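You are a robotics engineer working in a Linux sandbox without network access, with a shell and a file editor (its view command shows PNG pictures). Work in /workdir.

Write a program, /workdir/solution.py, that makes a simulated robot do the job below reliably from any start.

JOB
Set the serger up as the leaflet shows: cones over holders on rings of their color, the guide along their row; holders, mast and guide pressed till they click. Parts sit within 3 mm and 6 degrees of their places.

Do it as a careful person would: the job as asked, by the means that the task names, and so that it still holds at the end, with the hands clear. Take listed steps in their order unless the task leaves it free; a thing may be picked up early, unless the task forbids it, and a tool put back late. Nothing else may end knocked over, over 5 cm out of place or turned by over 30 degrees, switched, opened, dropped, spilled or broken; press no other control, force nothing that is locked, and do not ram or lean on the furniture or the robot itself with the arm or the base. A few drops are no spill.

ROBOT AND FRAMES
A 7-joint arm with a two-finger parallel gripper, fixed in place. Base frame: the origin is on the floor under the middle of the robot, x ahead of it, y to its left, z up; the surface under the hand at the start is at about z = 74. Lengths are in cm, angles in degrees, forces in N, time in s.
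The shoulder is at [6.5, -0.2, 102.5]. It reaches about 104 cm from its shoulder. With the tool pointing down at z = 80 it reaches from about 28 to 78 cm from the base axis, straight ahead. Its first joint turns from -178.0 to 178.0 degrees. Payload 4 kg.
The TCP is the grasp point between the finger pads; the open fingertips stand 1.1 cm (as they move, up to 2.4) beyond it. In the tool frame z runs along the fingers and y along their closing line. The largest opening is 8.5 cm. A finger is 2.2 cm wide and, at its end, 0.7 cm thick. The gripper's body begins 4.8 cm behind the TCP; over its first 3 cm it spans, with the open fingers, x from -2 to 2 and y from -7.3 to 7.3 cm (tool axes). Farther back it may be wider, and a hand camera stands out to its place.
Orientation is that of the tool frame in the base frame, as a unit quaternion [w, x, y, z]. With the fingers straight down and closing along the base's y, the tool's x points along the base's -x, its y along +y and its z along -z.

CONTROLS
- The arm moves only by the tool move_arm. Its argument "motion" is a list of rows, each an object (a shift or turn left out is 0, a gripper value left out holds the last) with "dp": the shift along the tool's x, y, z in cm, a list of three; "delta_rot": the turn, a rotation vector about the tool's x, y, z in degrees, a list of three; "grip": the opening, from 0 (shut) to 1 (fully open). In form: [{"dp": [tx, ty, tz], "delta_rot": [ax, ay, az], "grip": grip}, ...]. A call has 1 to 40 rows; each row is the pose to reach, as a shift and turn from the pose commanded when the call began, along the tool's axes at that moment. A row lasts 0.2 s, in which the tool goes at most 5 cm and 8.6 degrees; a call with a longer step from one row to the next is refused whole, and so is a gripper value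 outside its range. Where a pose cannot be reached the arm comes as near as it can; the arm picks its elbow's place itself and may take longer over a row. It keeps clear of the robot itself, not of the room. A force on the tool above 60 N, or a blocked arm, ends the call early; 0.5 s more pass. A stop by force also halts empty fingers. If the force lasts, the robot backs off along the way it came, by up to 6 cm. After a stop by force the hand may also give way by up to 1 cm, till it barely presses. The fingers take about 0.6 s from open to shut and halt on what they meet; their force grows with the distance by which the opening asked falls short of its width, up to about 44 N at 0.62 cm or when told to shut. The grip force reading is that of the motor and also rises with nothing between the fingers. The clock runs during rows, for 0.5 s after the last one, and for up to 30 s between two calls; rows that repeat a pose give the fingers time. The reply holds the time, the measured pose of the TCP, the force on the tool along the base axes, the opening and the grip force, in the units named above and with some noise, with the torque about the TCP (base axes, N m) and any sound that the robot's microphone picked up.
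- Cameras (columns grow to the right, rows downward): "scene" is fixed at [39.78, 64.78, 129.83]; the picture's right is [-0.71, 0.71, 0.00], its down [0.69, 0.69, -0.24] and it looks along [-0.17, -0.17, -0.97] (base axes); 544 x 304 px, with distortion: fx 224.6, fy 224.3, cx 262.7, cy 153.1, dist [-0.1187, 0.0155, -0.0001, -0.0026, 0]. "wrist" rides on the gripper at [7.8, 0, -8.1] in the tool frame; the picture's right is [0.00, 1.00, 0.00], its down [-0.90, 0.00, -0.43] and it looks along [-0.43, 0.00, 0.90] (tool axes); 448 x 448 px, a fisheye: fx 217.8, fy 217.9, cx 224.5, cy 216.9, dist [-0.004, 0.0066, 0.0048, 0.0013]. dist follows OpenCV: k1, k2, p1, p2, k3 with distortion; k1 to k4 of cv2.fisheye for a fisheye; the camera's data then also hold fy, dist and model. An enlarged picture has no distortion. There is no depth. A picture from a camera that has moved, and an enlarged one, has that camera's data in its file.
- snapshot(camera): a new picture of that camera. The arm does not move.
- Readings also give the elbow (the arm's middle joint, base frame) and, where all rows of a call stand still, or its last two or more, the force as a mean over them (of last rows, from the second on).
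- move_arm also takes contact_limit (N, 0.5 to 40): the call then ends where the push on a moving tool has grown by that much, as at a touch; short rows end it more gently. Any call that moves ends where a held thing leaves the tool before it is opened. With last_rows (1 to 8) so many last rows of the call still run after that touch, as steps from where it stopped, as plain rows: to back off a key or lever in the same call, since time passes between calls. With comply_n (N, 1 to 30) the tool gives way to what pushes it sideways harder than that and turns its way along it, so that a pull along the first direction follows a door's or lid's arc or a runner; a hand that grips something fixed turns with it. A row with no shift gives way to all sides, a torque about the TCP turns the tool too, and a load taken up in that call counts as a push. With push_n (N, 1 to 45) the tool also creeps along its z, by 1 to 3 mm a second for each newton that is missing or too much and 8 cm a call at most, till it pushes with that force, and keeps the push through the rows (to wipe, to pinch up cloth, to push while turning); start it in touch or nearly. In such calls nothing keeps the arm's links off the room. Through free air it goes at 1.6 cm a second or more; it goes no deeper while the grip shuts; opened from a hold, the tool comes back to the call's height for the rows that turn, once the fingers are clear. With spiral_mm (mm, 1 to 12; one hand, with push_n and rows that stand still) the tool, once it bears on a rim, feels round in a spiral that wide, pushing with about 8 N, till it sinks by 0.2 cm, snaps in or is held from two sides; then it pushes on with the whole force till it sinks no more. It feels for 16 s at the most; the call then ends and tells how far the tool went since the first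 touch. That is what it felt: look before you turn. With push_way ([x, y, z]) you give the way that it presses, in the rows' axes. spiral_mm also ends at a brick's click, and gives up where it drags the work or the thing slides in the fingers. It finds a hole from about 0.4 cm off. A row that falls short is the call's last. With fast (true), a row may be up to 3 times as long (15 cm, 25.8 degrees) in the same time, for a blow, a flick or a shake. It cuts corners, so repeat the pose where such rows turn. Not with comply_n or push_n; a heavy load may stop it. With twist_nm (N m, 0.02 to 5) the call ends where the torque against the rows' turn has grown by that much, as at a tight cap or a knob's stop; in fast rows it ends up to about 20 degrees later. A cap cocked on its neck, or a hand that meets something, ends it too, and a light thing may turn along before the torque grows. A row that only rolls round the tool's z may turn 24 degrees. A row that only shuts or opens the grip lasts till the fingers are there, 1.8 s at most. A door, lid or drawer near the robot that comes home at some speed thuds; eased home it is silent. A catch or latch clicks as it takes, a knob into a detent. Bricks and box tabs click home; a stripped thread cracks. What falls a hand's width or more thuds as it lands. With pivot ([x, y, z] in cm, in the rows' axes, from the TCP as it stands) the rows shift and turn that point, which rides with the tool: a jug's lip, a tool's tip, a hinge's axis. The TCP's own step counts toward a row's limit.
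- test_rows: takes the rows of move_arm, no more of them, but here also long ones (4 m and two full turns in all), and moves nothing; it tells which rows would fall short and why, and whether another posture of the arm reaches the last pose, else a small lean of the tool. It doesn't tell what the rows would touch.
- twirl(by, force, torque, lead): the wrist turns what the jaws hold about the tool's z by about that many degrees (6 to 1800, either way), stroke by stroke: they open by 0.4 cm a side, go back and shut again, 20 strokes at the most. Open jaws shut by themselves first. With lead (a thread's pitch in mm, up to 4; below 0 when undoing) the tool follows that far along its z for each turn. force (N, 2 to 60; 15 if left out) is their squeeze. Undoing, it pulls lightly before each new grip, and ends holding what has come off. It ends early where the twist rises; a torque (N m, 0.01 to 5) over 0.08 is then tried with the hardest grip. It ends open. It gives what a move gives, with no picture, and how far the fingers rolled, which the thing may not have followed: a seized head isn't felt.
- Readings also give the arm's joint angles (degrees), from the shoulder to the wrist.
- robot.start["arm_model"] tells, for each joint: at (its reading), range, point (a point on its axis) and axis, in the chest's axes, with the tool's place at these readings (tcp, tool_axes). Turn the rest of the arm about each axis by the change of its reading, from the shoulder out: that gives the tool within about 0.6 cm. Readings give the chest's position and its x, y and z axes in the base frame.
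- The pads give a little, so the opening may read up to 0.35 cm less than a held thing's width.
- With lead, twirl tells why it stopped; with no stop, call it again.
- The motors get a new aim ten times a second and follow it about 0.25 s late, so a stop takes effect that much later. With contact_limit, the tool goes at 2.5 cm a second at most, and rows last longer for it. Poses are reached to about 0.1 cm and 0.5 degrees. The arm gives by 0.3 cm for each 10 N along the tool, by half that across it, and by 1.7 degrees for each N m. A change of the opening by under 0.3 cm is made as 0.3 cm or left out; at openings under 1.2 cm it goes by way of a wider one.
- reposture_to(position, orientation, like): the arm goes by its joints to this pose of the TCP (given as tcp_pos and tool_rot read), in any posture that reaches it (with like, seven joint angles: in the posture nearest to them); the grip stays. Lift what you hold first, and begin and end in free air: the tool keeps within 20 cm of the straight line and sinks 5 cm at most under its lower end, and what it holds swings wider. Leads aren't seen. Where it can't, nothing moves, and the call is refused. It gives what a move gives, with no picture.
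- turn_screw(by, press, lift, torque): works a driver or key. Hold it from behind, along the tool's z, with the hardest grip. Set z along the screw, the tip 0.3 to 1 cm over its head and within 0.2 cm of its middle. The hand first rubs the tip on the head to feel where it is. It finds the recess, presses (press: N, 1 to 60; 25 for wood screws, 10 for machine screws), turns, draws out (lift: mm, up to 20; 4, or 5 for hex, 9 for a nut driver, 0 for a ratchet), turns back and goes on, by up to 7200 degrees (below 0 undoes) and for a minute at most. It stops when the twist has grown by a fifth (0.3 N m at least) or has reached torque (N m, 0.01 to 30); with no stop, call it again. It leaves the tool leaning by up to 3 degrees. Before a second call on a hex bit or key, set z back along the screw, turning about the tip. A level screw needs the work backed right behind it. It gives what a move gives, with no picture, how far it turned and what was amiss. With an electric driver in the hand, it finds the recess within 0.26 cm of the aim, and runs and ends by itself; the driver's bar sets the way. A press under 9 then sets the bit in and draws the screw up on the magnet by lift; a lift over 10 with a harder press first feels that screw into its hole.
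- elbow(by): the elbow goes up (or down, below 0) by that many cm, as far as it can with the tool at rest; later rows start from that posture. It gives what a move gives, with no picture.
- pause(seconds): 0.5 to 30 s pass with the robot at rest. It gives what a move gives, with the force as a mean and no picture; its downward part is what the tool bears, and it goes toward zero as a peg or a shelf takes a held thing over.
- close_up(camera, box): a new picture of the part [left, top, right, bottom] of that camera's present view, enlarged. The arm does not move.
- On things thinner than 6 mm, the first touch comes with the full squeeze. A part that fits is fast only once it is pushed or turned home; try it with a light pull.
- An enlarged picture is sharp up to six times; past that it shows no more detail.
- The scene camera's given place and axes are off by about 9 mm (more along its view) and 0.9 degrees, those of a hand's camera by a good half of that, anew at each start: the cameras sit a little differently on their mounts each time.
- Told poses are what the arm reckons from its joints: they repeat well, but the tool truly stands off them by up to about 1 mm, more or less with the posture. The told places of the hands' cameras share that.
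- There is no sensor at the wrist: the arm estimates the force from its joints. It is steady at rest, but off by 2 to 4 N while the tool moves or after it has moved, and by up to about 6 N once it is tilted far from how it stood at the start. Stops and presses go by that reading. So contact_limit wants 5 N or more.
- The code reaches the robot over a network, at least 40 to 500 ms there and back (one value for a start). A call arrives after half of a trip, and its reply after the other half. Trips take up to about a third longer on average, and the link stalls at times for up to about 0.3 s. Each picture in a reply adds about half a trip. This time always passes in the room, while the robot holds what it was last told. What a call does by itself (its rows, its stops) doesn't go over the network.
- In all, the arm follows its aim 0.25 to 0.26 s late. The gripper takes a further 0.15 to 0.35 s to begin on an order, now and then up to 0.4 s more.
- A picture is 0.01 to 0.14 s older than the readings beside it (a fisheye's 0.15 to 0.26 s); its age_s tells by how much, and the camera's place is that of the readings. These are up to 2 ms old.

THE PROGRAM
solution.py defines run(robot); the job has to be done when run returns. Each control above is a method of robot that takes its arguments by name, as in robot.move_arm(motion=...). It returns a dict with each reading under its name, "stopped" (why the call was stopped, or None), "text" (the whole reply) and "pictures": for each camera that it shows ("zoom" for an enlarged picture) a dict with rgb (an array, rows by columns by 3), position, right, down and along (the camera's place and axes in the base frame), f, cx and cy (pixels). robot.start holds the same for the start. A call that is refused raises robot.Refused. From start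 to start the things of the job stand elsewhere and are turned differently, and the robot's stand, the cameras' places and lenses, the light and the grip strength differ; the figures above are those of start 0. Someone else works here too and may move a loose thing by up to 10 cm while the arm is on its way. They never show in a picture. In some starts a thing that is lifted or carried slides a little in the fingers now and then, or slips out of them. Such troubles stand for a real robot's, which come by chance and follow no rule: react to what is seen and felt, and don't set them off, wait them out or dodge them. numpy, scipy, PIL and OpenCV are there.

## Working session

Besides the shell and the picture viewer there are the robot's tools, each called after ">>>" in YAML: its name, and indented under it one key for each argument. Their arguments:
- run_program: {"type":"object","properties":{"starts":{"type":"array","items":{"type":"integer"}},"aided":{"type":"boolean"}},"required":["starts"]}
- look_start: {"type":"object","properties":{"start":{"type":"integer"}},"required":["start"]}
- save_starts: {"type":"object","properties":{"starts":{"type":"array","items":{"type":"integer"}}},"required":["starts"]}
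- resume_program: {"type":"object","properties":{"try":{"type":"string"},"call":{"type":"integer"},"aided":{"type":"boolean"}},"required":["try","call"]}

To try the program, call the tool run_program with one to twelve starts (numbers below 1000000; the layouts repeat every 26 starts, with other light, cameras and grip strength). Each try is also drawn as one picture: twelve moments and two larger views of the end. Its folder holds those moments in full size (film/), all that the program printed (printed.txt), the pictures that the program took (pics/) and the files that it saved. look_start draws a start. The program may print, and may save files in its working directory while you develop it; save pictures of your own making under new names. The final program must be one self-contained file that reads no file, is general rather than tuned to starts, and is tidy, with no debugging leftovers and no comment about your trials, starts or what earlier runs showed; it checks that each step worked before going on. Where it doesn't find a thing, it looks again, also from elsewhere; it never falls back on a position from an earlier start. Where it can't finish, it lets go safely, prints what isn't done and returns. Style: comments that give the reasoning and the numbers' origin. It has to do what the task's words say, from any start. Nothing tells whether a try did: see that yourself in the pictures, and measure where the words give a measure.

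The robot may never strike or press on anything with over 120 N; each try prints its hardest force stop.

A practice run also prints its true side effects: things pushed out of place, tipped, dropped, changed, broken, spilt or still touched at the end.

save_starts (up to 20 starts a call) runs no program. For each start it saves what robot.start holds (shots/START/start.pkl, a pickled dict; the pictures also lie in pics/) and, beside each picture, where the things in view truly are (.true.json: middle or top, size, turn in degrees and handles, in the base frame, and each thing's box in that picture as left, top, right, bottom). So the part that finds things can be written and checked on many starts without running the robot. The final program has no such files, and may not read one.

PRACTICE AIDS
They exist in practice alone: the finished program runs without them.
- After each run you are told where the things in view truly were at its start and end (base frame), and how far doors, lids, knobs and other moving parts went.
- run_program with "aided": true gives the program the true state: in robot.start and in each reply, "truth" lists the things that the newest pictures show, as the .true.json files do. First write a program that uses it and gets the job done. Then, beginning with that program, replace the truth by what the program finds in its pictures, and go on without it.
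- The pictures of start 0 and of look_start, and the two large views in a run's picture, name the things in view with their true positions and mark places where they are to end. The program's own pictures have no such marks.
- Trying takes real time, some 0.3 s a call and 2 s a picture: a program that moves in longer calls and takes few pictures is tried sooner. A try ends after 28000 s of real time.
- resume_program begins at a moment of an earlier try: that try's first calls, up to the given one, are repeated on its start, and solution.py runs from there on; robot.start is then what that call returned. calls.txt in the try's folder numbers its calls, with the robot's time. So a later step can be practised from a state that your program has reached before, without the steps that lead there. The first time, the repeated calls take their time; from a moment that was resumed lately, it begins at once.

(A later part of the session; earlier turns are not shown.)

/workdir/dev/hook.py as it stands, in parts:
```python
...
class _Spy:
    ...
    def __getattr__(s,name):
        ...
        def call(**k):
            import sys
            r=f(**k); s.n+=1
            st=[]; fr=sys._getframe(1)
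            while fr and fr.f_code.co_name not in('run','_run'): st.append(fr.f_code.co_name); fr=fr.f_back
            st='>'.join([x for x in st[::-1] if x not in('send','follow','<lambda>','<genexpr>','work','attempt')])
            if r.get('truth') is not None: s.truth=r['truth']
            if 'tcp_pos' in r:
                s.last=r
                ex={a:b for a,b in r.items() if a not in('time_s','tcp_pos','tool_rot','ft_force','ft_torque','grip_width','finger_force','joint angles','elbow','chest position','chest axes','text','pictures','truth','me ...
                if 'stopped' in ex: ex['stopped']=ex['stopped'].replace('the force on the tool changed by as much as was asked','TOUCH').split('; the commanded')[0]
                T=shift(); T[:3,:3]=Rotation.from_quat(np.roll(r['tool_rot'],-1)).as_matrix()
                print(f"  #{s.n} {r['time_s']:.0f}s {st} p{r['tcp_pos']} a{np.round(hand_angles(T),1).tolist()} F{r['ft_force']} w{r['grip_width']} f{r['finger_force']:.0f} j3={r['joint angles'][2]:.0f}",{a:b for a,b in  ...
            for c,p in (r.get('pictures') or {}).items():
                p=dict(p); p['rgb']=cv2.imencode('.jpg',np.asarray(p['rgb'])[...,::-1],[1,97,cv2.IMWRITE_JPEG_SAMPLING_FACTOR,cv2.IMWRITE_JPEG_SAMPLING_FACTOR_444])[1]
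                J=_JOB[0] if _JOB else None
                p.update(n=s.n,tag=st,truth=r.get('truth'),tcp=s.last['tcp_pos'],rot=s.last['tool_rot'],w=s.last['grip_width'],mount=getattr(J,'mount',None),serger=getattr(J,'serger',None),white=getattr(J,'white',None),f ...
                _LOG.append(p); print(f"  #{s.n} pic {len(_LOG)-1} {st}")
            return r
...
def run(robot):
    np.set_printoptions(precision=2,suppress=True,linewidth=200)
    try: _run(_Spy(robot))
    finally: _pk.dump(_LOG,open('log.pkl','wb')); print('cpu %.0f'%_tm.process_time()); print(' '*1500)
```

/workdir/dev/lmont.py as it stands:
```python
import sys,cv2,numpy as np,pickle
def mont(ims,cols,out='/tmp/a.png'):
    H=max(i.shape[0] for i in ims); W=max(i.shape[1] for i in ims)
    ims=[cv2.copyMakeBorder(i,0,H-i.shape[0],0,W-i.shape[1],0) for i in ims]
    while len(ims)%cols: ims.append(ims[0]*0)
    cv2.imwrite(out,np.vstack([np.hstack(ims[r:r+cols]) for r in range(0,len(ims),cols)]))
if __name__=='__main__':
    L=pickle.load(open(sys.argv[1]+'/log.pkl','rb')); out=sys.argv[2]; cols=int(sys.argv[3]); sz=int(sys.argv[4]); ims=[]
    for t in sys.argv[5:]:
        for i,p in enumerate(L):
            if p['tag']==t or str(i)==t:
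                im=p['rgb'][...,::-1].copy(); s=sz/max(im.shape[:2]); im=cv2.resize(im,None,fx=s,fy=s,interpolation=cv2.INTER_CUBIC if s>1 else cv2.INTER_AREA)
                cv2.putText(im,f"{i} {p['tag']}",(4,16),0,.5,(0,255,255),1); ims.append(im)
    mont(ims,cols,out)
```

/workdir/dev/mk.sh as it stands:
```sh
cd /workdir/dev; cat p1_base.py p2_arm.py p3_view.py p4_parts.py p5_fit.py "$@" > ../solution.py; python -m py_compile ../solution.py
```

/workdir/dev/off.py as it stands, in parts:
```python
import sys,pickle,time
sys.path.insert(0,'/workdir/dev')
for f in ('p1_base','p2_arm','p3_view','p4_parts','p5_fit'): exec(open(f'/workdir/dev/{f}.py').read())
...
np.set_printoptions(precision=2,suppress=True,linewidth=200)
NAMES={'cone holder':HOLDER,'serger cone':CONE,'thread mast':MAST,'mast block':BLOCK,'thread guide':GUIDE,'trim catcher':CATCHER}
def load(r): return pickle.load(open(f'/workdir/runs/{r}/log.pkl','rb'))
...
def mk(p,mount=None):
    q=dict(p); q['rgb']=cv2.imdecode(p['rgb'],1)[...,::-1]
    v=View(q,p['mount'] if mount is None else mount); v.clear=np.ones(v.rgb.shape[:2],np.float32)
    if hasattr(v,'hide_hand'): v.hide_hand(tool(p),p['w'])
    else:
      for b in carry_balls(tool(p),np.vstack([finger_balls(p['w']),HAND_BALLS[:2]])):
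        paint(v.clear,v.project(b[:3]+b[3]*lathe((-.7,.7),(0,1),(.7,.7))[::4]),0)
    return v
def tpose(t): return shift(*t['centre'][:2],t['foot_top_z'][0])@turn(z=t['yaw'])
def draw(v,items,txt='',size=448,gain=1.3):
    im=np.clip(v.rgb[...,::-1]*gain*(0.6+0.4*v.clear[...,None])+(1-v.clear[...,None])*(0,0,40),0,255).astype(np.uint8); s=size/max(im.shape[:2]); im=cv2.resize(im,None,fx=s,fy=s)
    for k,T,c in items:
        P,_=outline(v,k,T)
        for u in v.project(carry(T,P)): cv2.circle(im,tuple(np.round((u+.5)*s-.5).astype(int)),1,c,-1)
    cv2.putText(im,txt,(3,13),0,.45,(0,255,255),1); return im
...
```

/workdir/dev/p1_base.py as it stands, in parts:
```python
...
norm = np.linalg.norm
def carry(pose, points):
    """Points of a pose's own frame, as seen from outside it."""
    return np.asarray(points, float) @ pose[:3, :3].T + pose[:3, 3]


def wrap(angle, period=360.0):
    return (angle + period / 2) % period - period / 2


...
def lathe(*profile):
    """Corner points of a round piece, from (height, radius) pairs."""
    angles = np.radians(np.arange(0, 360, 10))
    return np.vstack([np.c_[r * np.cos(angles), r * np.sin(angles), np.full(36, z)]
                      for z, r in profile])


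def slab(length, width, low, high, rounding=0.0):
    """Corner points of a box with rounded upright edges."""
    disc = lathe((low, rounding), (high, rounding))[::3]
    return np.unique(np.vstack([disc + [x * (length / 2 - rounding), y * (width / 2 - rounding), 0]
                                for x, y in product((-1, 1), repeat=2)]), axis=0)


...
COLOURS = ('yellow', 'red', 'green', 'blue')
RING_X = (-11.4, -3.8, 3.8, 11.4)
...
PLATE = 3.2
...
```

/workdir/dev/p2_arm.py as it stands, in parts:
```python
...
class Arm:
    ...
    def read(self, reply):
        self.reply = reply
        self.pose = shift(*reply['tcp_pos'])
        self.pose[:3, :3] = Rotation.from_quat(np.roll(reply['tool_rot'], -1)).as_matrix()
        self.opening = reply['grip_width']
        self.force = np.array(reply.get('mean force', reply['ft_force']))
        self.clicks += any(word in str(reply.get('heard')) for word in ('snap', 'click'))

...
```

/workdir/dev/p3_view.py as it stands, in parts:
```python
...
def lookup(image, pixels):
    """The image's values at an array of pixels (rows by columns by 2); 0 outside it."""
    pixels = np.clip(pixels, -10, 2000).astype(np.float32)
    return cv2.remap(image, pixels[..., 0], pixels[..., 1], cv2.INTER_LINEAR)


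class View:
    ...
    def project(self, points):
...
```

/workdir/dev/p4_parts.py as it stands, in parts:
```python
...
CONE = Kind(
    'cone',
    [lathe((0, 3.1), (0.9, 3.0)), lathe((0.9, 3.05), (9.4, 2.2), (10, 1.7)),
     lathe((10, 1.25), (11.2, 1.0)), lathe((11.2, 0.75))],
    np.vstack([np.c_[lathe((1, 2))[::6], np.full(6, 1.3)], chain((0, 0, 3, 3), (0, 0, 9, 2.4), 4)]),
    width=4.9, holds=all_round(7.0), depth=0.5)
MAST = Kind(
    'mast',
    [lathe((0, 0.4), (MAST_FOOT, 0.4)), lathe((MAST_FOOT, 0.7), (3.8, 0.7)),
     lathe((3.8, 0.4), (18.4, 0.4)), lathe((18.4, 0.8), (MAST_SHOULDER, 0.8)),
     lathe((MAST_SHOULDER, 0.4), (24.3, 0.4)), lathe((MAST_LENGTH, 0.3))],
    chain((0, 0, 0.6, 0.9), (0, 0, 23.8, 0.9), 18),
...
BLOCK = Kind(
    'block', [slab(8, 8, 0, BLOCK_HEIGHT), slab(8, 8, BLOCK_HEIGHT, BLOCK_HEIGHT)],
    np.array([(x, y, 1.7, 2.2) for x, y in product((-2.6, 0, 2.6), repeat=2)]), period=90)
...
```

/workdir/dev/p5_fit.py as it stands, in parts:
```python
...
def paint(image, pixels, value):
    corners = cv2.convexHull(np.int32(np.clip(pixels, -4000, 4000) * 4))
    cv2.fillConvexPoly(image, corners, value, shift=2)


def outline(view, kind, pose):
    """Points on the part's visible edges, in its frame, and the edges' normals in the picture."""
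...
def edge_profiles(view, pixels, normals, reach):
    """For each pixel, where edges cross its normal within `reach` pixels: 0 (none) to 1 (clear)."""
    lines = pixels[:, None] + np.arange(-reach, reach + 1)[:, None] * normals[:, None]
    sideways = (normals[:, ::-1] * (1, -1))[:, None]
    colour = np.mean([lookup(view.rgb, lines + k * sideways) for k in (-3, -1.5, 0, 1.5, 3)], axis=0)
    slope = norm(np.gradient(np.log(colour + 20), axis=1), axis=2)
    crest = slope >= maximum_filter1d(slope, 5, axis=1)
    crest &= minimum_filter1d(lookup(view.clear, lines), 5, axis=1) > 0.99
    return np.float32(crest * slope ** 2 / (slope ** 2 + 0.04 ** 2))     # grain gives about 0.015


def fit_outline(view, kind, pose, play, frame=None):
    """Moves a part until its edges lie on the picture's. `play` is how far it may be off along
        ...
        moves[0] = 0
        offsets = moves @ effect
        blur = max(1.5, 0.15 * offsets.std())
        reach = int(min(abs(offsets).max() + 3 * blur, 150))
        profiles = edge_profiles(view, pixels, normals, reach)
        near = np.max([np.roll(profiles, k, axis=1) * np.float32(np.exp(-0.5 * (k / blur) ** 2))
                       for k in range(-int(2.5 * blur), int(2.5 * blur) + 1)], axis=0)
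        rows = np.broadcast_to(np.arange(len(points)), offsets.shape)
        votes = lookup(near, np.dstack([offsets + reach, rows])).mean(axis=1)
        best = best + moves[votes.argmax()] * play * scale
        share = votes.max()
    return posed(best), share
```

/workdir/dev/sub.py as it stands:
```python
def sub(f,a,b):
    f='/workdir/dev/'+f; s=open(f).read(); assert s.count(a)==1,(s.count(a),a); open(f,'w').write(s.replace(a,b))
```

```bash
cd /workdir; python - <<'EOF'
import sys; sys.path.insert(0,'/workdir/dev')
from sub import sub
sub('hook.py',"_LOG=[]\n","_LOG=[]\n_OUT=open('log.txt','w',buffering=1)\n_print=print\ndef _log(*a): _print(*a,file=_OUT)\ndef print(*a): _print(*a); _log('>>>',*a)\n")
sub('hook.py','print(f"  #{s.n} {r','_log(f"  #{s.n} {r')
sub('hook.py','print(f"  #{s.n} pic','_log(f"  #{s.n} pic')
sub('hook.py',"print('cpu %.0f'%_tm.process_time()); print(' '*1500)","_log('cpu %.0f'%_tm.process_time())")
EOF
grep -h ^leaflet runs/012*/printed.txt | sort | uniq
cat > /tmp/t2.py <<'EOF'
exec(open('/workdir/dev/off.py').read())
ims=[]
for s in (0,2,3,8,11,12):
    for p in load(f'012_start{s}'):
        if 'survey' in p['tag']: ims.append(cv2.resize(cv2.imdecode(p['rgb'],1),(320,320),interpolation=cv2.INTER_AREA))
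mont(ims,6)
EOF
python /tmp/t2.py
```

```text
leaflet [27.42 32.68 13.3 ] -86.0 [42.0, 19.3, 26.5]
```

View /tmp/a.png

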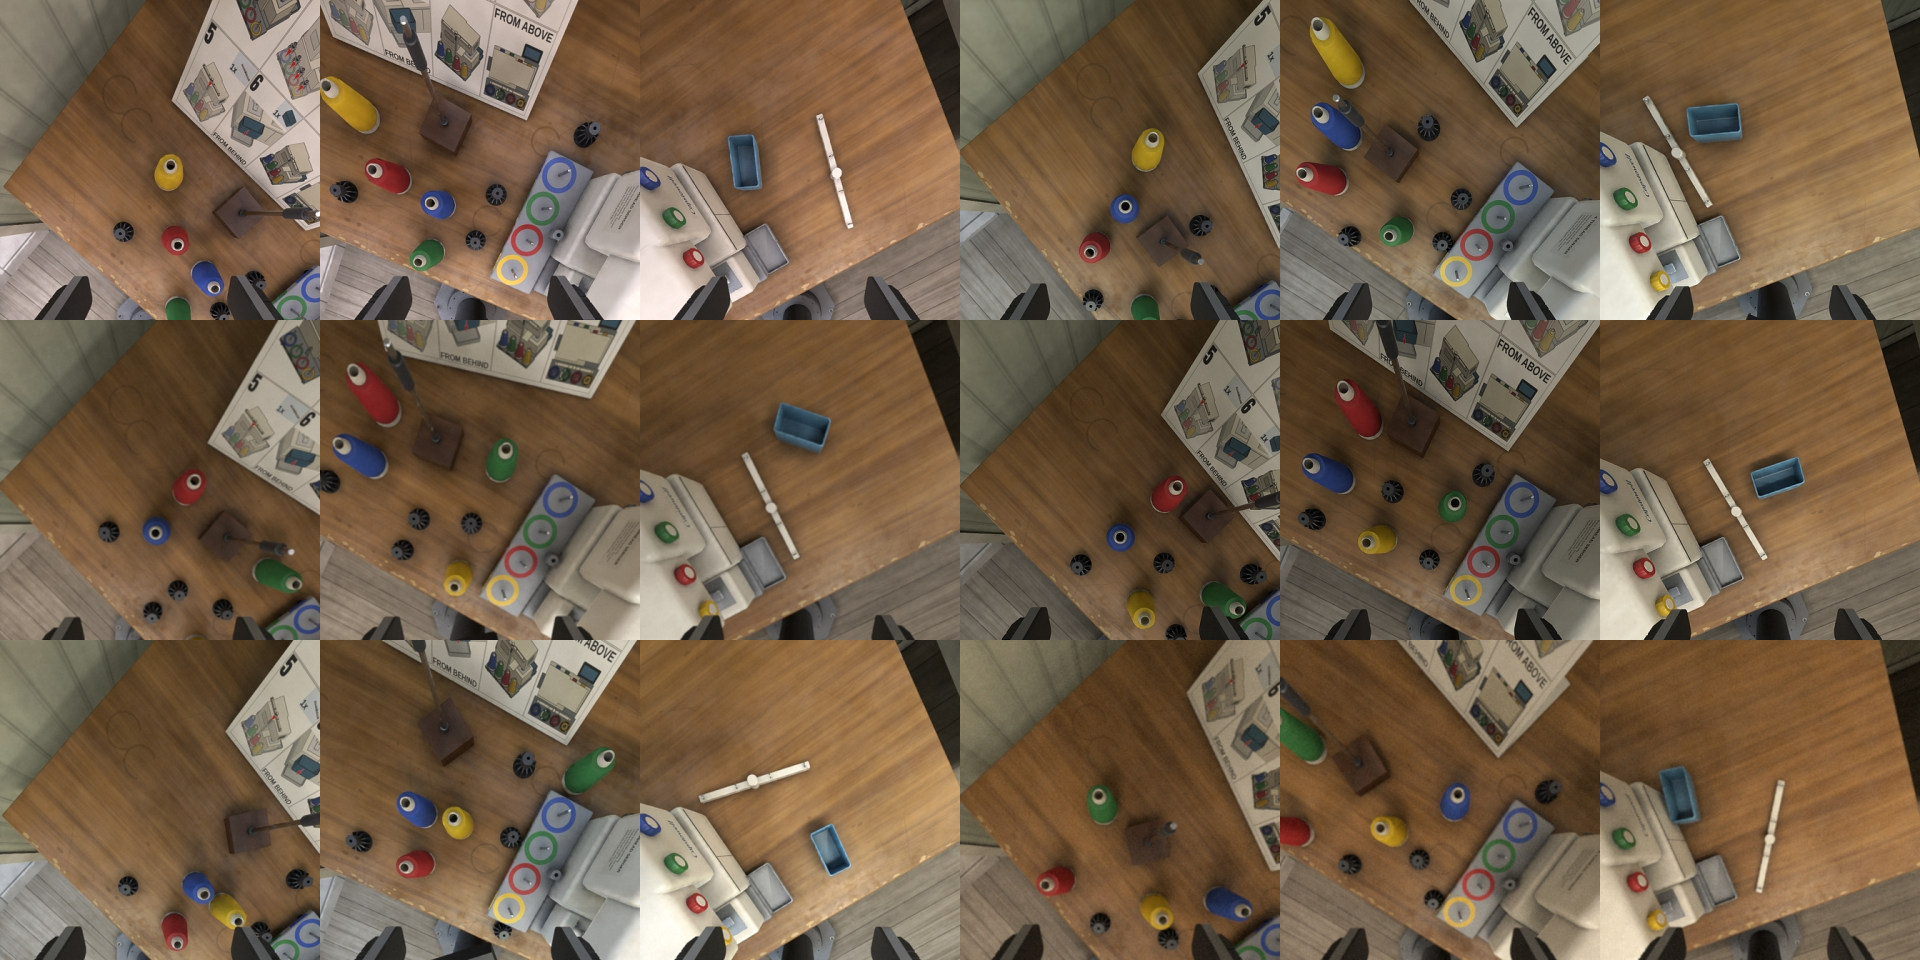

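```bash
cd /workdir; cat >> dev/off.py <<'EOF'
S12=(0,1,2,3,4,6,8,9,10,11,12,13)
def white_of(L):
    i=[i for i,p in enumerate(L) if 'fish' in p['tag']][0]; S=L[i]['serger']; c=[]
    for p in L[i-4:i]:
        v=mk(p,L[i]['mount']); P=np.vstack([lathe((PLATE,1.9))+(x,0,0) for x in RING_X])
        c.append(np.median(lookup(v.rgb,v.project(carry(S,P))[None])[0],0))
    c=np.mean(c,0); return c/c.mean()
EOF
cat > /tmp/t3.py <<'EOF'
exec(open('/workdir/dev/off.py').read())
import collections
D=collections.defaultdict(list)
for s in S12:
    L=load(f'012_start{s}'); w=white_of(L); w=w/np.array([.93,.98,1.09]); print(s,w,end=' ')
    for p in L:
        if 'survey' not in p['tag']: continue
        v=mk(p); hsv=cv2.cvtColor(np.float32(v.rgb/w),cv2.COLOR_RGB2HSV)
        wood=(abs(hsv[...,0]-27)<10)&(hsv[...,1]>.3); hsv[...,2]/=np.median(hsv[wood,2])
        for t in p['truth']:
            if t['name'] not in NAMES: continue
            k=NAMES[t['name']]; T=tpose(t)
            if k is MAST: k=BLOCK; T[2,3]=74
            m=np.zeros(v.clear.shape,np.uint8)
            for pc in (k.pieces if k is not CONE else k.pieces[1:2]): paint(m,v.project(carry(T,pc)),1)
            if k is CONE: paint(m,v.project(carry(T,k.pieces[2])),0)
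            o=(cv2.dilate(m,np.ones((11,11)))>cv2.dilate(m,np.ones((5,5))))&(v.clear>0)
            m=(cv2.erode(m,np.ones((3,3)))>0)&(v.clear>0)
            if m.sum()<150: continue
            n=k.name; q=hsv[m]
            q[:,0]=wrap(q[:,0]-120)+120
            if k is CONE: n=COLOURS[np.argmin(abs(wrap(np.median(q[:,0])-np.array([45,0,130,228]))))]
            D[n].append(q[::7]); D['around '+k.name].append(hsv[o][::7])
print()
for n,q in sorted(D.items()):
    q=np.vstack(q); print(n.ljust(20),*[np.percentile(q[:,i],[3,10,25,50,75,90,97]).round(2 if i else 0) for i in range(3)])
EOF
python /tmp/t3.py
```

```text
0 [1.06 0.99 0.95] 1 [1.12 1.02 0.88] 2 [1.03 1.02 0.95] 3 [1.09 1.02 0.9 ] 4 [1.06 1.01 0.94] 6 [1.03 1.01 0.96] 8 [1.07 1.03 0.91] 9 [1.11 1.01 0.89] 10 [1.11 1.02 0.89] 11 [1.04 1.02 0.95] 12 [1.14 1.03 0.86] 13 [1.13 1.02 0.87] 
around block         [23. 26. 27. 29. 30. 31. 32.] [0.29 0.35 0.4  0.44 0.48 0.51 0.54] [0.52 0.6  0.7  0.81 0.9  0.98 1.07]
around cone          [ 21.  26.  28.  30.  32.  44. 181.] [0.03 0.08 0.3  0.41 0.47 0.51 0.56] [0.53 0.64 0.78 0.95 1.16 1.38 1.69]
around guide         [ 25.  26.  28.  29.  30.  31. 221.] [0.04 0.31 0.38 0.44 0.47 0.5  0.52] [0.63 0.7  0.79 0.88 0.98 1.12 1.8 ]
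around holder        [ 23.  25.  27.  28.  30.  31. 217.] [0.06 0.28 0.35 0.4  0.44 0.48 0.51] [0.66 0.81 0.93 1.05 1.16 1.3  1.73]
around trim catcher  [ 23.  27.  28.  29.  30.  32. 168.] [0.06 0.3  0.36 0.41 0.44 0.47 0.5 ] [0.45 0.59 0.71 0.87 1.05 1.15 1.24]
block                [ 1. 10. 14. 18. 21. 25. 28.] [0.14 0.21 0.27 0.32 0.39 0.47 0.59] [0.43 0.5  0.59 0.64 0.69 0.73 0.78]
blue                 [225. 226. 226. 227. 228. 230. 233.] [0.4  0.54 0.61 0.64 0.66 0.67 0.69] [0.68 0.8  0.96 1.18 1.35 1.46 1.54]
green                [106. 117. 124. 129. 132. 134. 135.] [0.32 0.4  0.45 0.48 0.5  0.51 0.52] [0.53 0.6  0.69 0.84 0.98 1.07 1.14]
guide                [ -4.  21.  29. 207. 223. 232. 256.] [0.01 0.01 0.02 0.04 0.06 0.08 0.13] [1.02 1.21 1.4  1.6  1.76 1.92 2.14]
holder               [-30.   9.  28. 221. 230. 249. 275.] [0.03 0.05 0.07 0.12 0.17 0.25 0.39] [0.11 0.18 0.27 0.42 0.67 0.84 1.73]
red                  [-3. -3. -2. -1.  1.  3.  5.] [0.55 0.61 0.66 0.7  0.72 0.74 0.76] [0.69 0.8  0.91 1.11 1.28 1.38 1.48]
trim catcher         [203. 206. 208. 210. 211. 213. 215.] [0.11 0.3  0.4  0.48 0.54 0.59 0.63] [0.37 0.45 0.62 0.82 1.01 1.18 1.34]
yellow               [43. 45. 45. 46. 47. 48. 49.] [0.6  0.68 0.75 0.79 0.82 0.84 0.86] [0.89 1.05 1.23 1.48 1.66 1.78 1.88]
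```

```bash
cd /workdir; python - <<'EOF'
import sys; sys.path.insert(0,'/workdir/dev')
from sub import sub
sub('p5_fit.py',"""        votes = lookup(near, np.dstack([offsets + reach, rows])).mean(axis=1)
""","""        weights = 1 / np.sum((normals @ normals.T) ** 8, axis=1)     # a rod's ends count like its sides
        votes = lookup(near, np.dstack([offsets + reach, rows])) @ weights / weights.sum()
""")
EOF
cat > dev/calib.py <<'EOF'
exec(open('/workdir/dev/off.py').read())
M={
'cone holder':(dict(r0=2.45,z1=.2,z2=2.3,r2=1.8,z3=2.6,r3=1.2,z4=3.9,r5=1.16,r6=.35),lambda r0,z1,z2,r2,z3,r3,z4,r5,r6:[lathe((0,r0),(z1,r0),(z2,r2)),lathe((z3,r3),(z4,r3)),lathe((4,r5)),lathe((4.01,r6))]),
'serger cone':(dict(r0=3.1,z1=.9,r1=3.05,z2=9.4,r2=2.25,r3=1.7,z4=10,r4=1.25,r5=1.0,r6=.78),lambda r0,z1,r1,z2,r2,r3,z4,r4,r5,r6:[lathe((0,r0),(z1,r0-.2)),lathe((z1,r1),(z2,r2)),lathe((z2,r2)),lathe((z4,r4),(11.2,r5)),lathe((11.2,r6))]),
'thread mast':(dict(r0=.4,z1=2.6,z2=3.8,r1=.7,z3=18.4,z4=22.5,r3=.8,z5=24.3,r6=.3),lambda r0,z1,z2,r1,z3,z4,r3,z5,r6:[lathe((z1,r1),(z2,r1)),lathe((z2,r0),(z3,r0)),lathe((z3,r3),(z4,r3)),lathe((z4,r0),(z5,r0)),lathe((24.4,r6))]),
'mast block':(dict(a=8,z=3.4,r=.05),lambda a,z,r:[slab(a,a,0,z,abs(r)),slab(a,a,z,z,abs(r))]),
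'thread guide':(dict(l=25,w=1.4,z0=0.1,z1=1.05,r=1.1,r2=1.05,zh=.5),lambda l,w,z0,z1,r,r2,zh:[slab(l,w,z0,z1),lathe((zh,r),(2.45,r)),lathe((2.5,r2))]),
'trim catcher':(dict(l=10,w=5.2,r=.5,z=5,l0=9.5,w0=4.7,li=9.5,wi=4.7,ri=.3),lambda l,w,r,z,l0,w0,li,wi,ri:[np.vstack([slab(l0,w0,0,0,r),slab(l,w,.5,z,r)]),slab(l,w,z,z,r),slab(li,wi,5.01,5.01,ri)])}
def data(n):
    D=[]
    for r in [f'012_start{s}' for s in S12]+['011_start5','011_start7']:
        for p in load(r):
            if not ('zoom' in p['tag'] or 'show' in p['tag']): continue
            ts=[t for t in p['truth'] if t['name']==(n if n!='mast block' else 'thread mast') and t['foot_top_z'][0]<74.9 and t['tilt']<1]
            if not ts: continue
            v=mk(p)
            for t in ts:
                if norm(v.project(np.array(t['centre']))-224)<(60 if 'mast' not in n else 150):
                    T=tpose(t)
                    if n=='mast block': T[2,3]=74
                    D.append([v,T,T])
    return D[::-1][::max(1,len(D)//24)]
def score(k,D):
    s=[]
    for v,T,_ in D:
        P,N=outline(v,k,T)
        if len(P)<5: continue
        pr=edge_profiles(v,v.project(carry(T,P)),N,6); s.append((pr*np.exp(-.5*(np.arange(-6,7)/2)**2)).max(1).mean())
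    return np.mean(s)
for n in sys.argv[1:]:
    th,f=M[n]; k=NAMES[n]; D=data(n); k.pieces=f(**th)
    for step in (.08,.04,.02):
        for d in D: d[1],_=fit_outline(d[0],k,d[2],(.3,.3,0,0,0,2*bool(k.period)))
        for key in th:
            b=[]
            for dv in np.arange(-2,3)*step*(2 if key[0] in'zl' else 1):
                k.pieces=f(**{**th,key:th[key]+dv}); b.append((score(k,D),dv))
            th[key]=round(th[key]+max(b)[1],2)
        k.pieces=f(**th)
    e=np.array([(d[1]-d[2])[:2,3] for d in D])
    print(n,len(D),{a:float(b) for a,b in th.items()},round(score(k,D),3),e.mean(0),e.std(0))
    mont([draw(d[0],[(k,d[1],(0,255,0))],size=380) for d in D[2:22:4]],5,f'/tmp/c_{n.split()[1]}.png')
EOF
(python dev/calib.py 'cone holder' 'thread mast' 'thread guide' & python dev/calib.py 'serger cone' 'mast block' 'trim catcher'; wait); python -c "
import cv2,numpy as np
cv2.imwrite('/tmp/a.png',np.vstack([cv2.imread(f'/tmp/c_{n}.png') for n in ('cone','mast','guide','catcher')]))"
```

```text
cone holder 33 {'r0': 2.43, 'z1': 0.12, 'z2': 1.9, 'r2': 1.8, 'z3': 2.28, 'r3': 1.2, 'z4': 3.86, 'r5': 1.16, 'r6': 0.31} 0.821 [ 0.   -0.04] [0.09 0.08]
thread mast 25 {'r0': 0.38, 'z1': 2.84, 'z2': 4.12, 'r1': 0.76, 'z3': 18.76, 'z4': 22.66, 'r3': 0.72, 'z5': 24.22, 'r6': 0.34} 0.732 [ 0.02 -0.07] [0.11 0.11]
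thread guide 13 {'l': 24.88, 'w': 1.42, 'z0': 0.34, 'z1': 1.21, 'r': 1.06, 'r2': 1.09, 'zh': 0.14} 0.935 [-0.03 -0.06] [0.1  0.08]
serger cone 28 {'r0': 3.1, 'z1': 1.3, 'r1': 3.13, 'z2': 9.4, 'r2': 2.25, 'r3': 1.98, 'z4': 10.0, 'r4': 1.23, 'r5': 0.92, 'r6': 0.7} 0.757 [ 0.02 -0.03] [0.08 0.08]
mast block 25 {'a': 7.98, 'z': 3.4, 'r': -0.15} 0.726 [ 0.03 -0.07] [0.1  0.09]
trim catcher 14 {'l': 9.96, 'w': 5.16, 'r': 0.58, 'z': 5.0, 'l0': 9.82, 'w0': 4.8, 'li': 9.42, 'wi': 4.62, 'ri': 0.34} 0.775 [-0.02 -0.05] [0.06 0.09]
```

View /tmp/a.png

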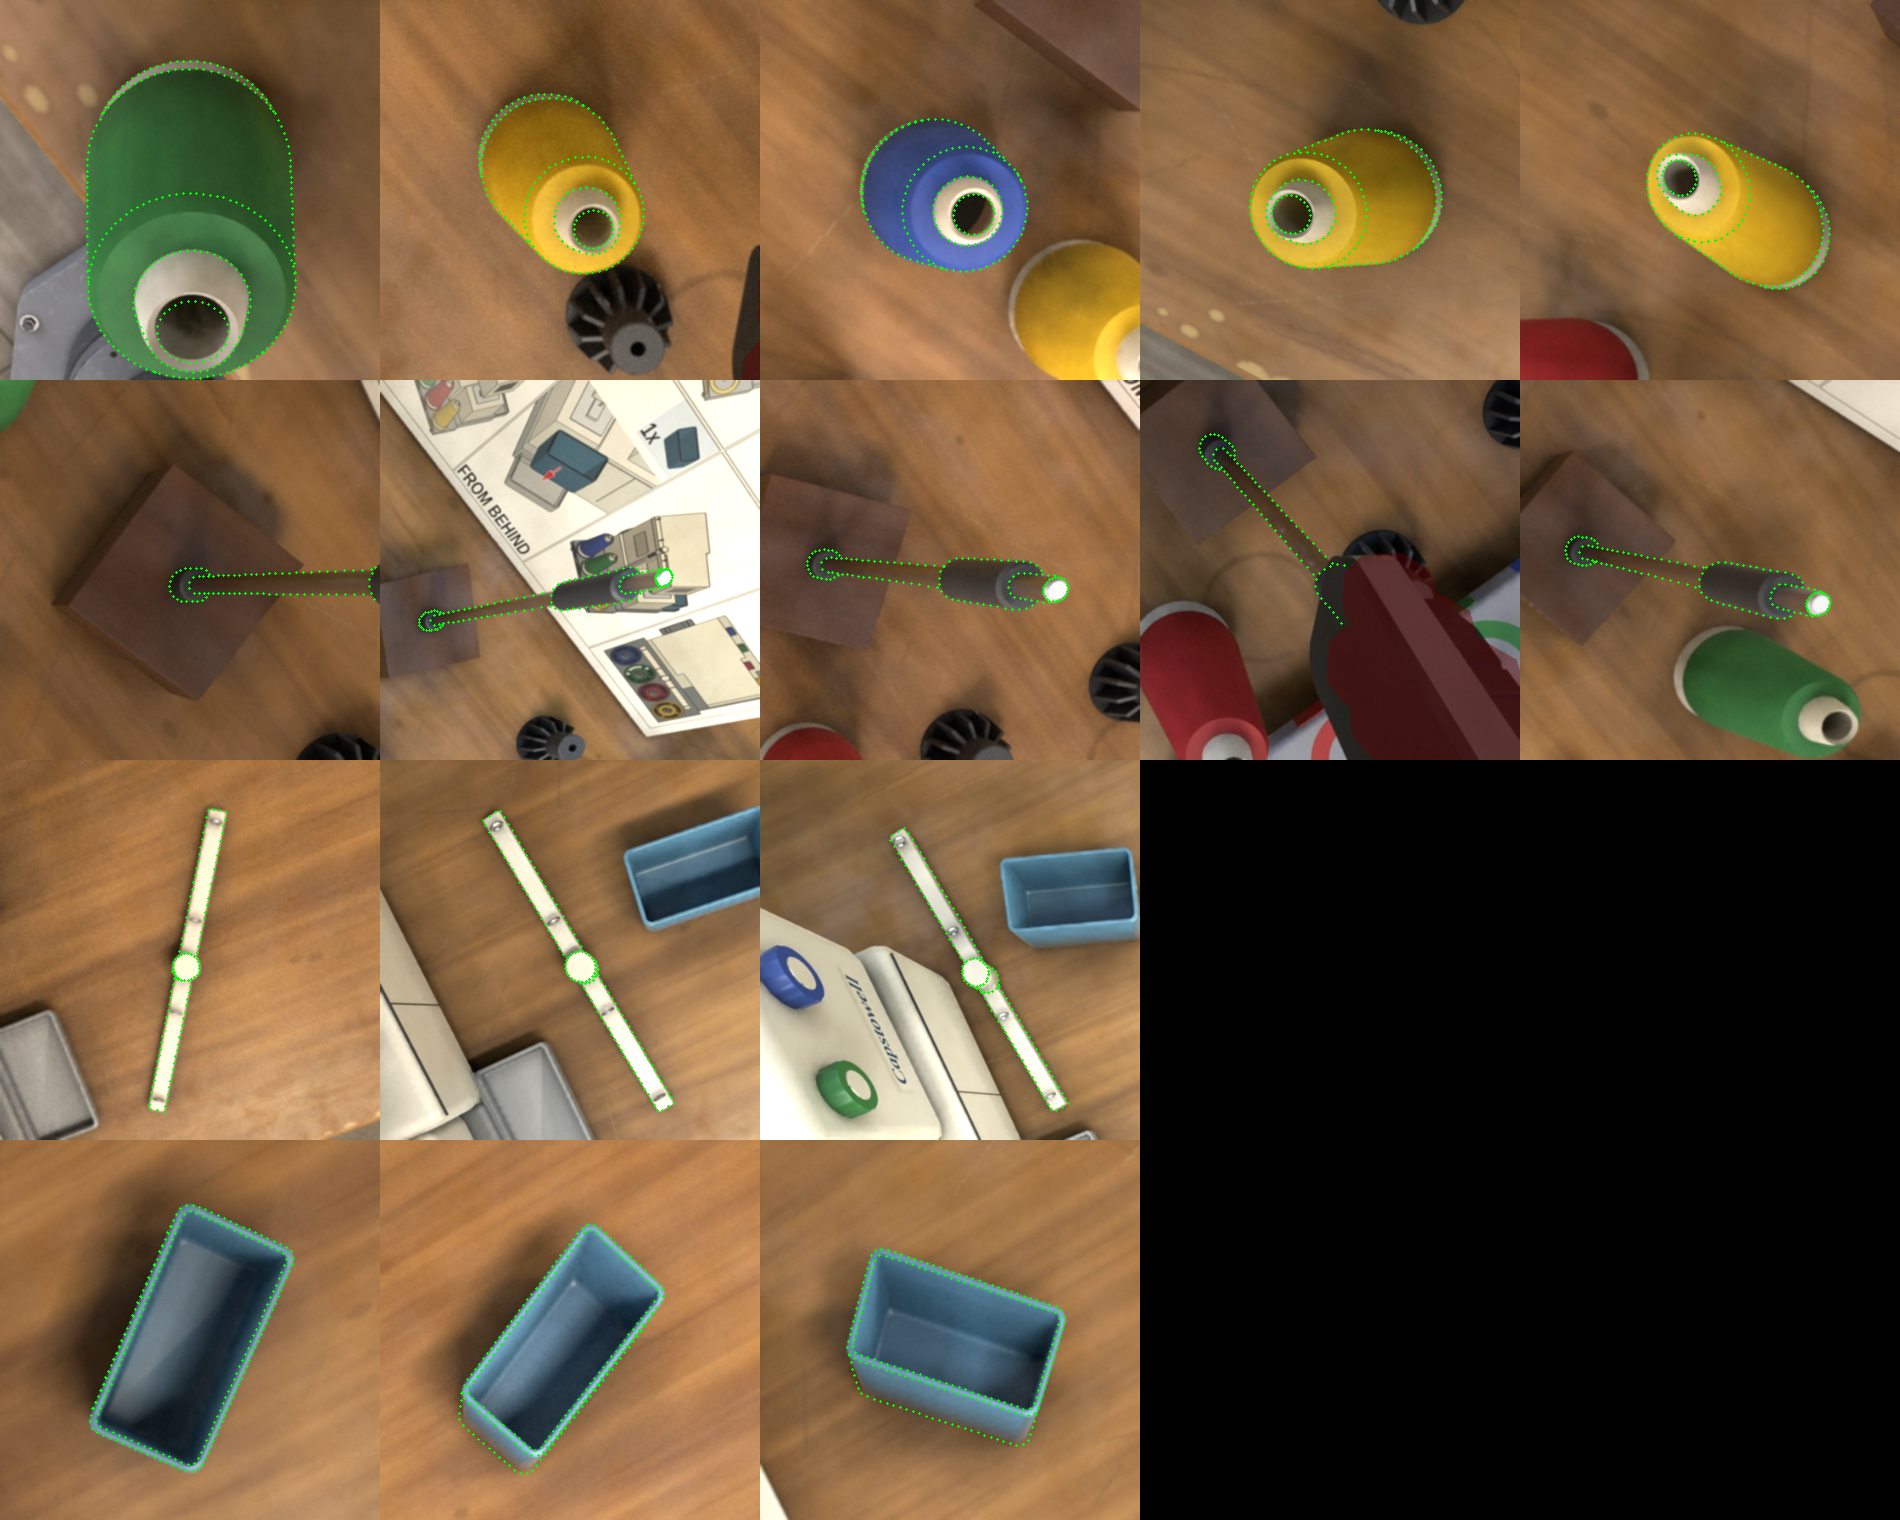

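```bash
cd /workdir; python - <<'EOF'
import sys; sys.path.insert(0,'/workdir/dev')
from sub import sub
sub('p5_fit.py',"""    slope = norm(np.gradient(np.log(colour + 20), axis=1), axis=2)
    crest = slope >= maximum_filter1d(slope, 5, axis=1)
""","""    change = np.gradient(colour, axis=1)
    crest = norm(change, axis=2) >= maximum_filter1d(norm(change, axis=2), 5, axis=1)
    slope = norm(change / (colour + 20), axis=2)
""")
sub('calib.py',"""(dict(r0=3.1,z1=.9,r1=3.05,z2=9.4,r2=2.25,r3=1.7,z4=10,r4=1.25,r5=1.0,r6=.78),lambda r0,z1,r1,z2,r2,r3,z4,r4,r5,r6:[lathe((0,r0),(z1,r0-.2)),lathe((z1,r1),(z2,r2)),lathe((z2,r2)),lathe((z4,r4),(11.2,r5)),lathe((11.2,r6))])""",
"""(dict(r0=3.1,z1=1.3,r1=3.13,z2=9.9,r2=2.1,z5=11.2,z4=10,r4=1.25,r5=.95,r6=.75),lambda r0,z1,r1,z2,r2,z5,z4,r4,r5,r6:[lathe((0,r0),(z1,r0-.2)),lathe((z1,r1),(z2,r2)),lathe((z2,r2)),lathe((z4,r4),(z5,r5)),lathe((z5,r6))])""")
sub('calib.py',"slab(l,w,.5,z,r)])","slab(l,w,z,z,r)])")
sub('calib.py',"l0=9.5,w0=4.7","l0=9.3,w0=4.5")
sub('calib.py',"z1=2.6,z2=3.8,r1=.7,z3=18.4,z4=22.5,r3=.8","z1=2.7,z2=4,r1=.75,z3=18.7,z4=22.6,r3=.77")
EOF
(python dev/calib.py 'cone holder' 'thread mast' 'thread guide' & python dev/calib.py 'serger cone' 'trim catcher'; wait); python -c "
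import cv2,numpy as np
cv2.imwrite('/tmp/a.png',np.vstack([cv2.imread(f'/tmp/c_{n}.png')[:,:1140] for n in ('cone','catcher')]))"
```

```text
serger cone 28 {'r0': 3.1, 'z1': 1.54, 'r1': 3.17, 'z2': 9.9, 'r2': 2.02, 'z5': 11.04, 'z4': 10.0, 'r4': 1.21, 'r5': 0.99, 'r6': 0.73} 0.816 [ 0.02 -0.03] [0.08 0.09]
trim catcher 14 {'l': 9.92, 'w': 5.16, 'r': 0.46, 'z': 5.0, 'l0': 9.54, 'w0': 4.7, 'li': 9.42, 'wi': 4.64, 'ri': 0.38} 0.848 [-0.03 -0.05] [0.06 0.09]
cone holder 33 {'r0': 2.45, 'z1': 0.08, 'z2': 2.1, 'r2': 1.6, 'z3': 2.2, 'r3': 1.2, 'z4': 3.82, 'r5': 1.16, 'r6': 0.33} 0.832 [ 0.   -0.04] [0.08 0.08]
thread mast 25 {'r0': 0.38, 'z1': 2.82, 'z2': 4.24, 'r1': 0.75, 'z3': 18.86, 'z4': 22.52, 'r3': 0.73, 'z5': 24.22, 'r6': 0.34} 0.723 [ 0.01 -0.07] [0.11 0.12]
thread guide 13 {'l': 24.84, 'w': 1.36, 'z0': 0.22, 'z1': 1.17, 'r': 1.04, 'r2': 1.07, 'zh': 0.26} 0.92 [-0.04 -0.06] [0.1  0.07]
```

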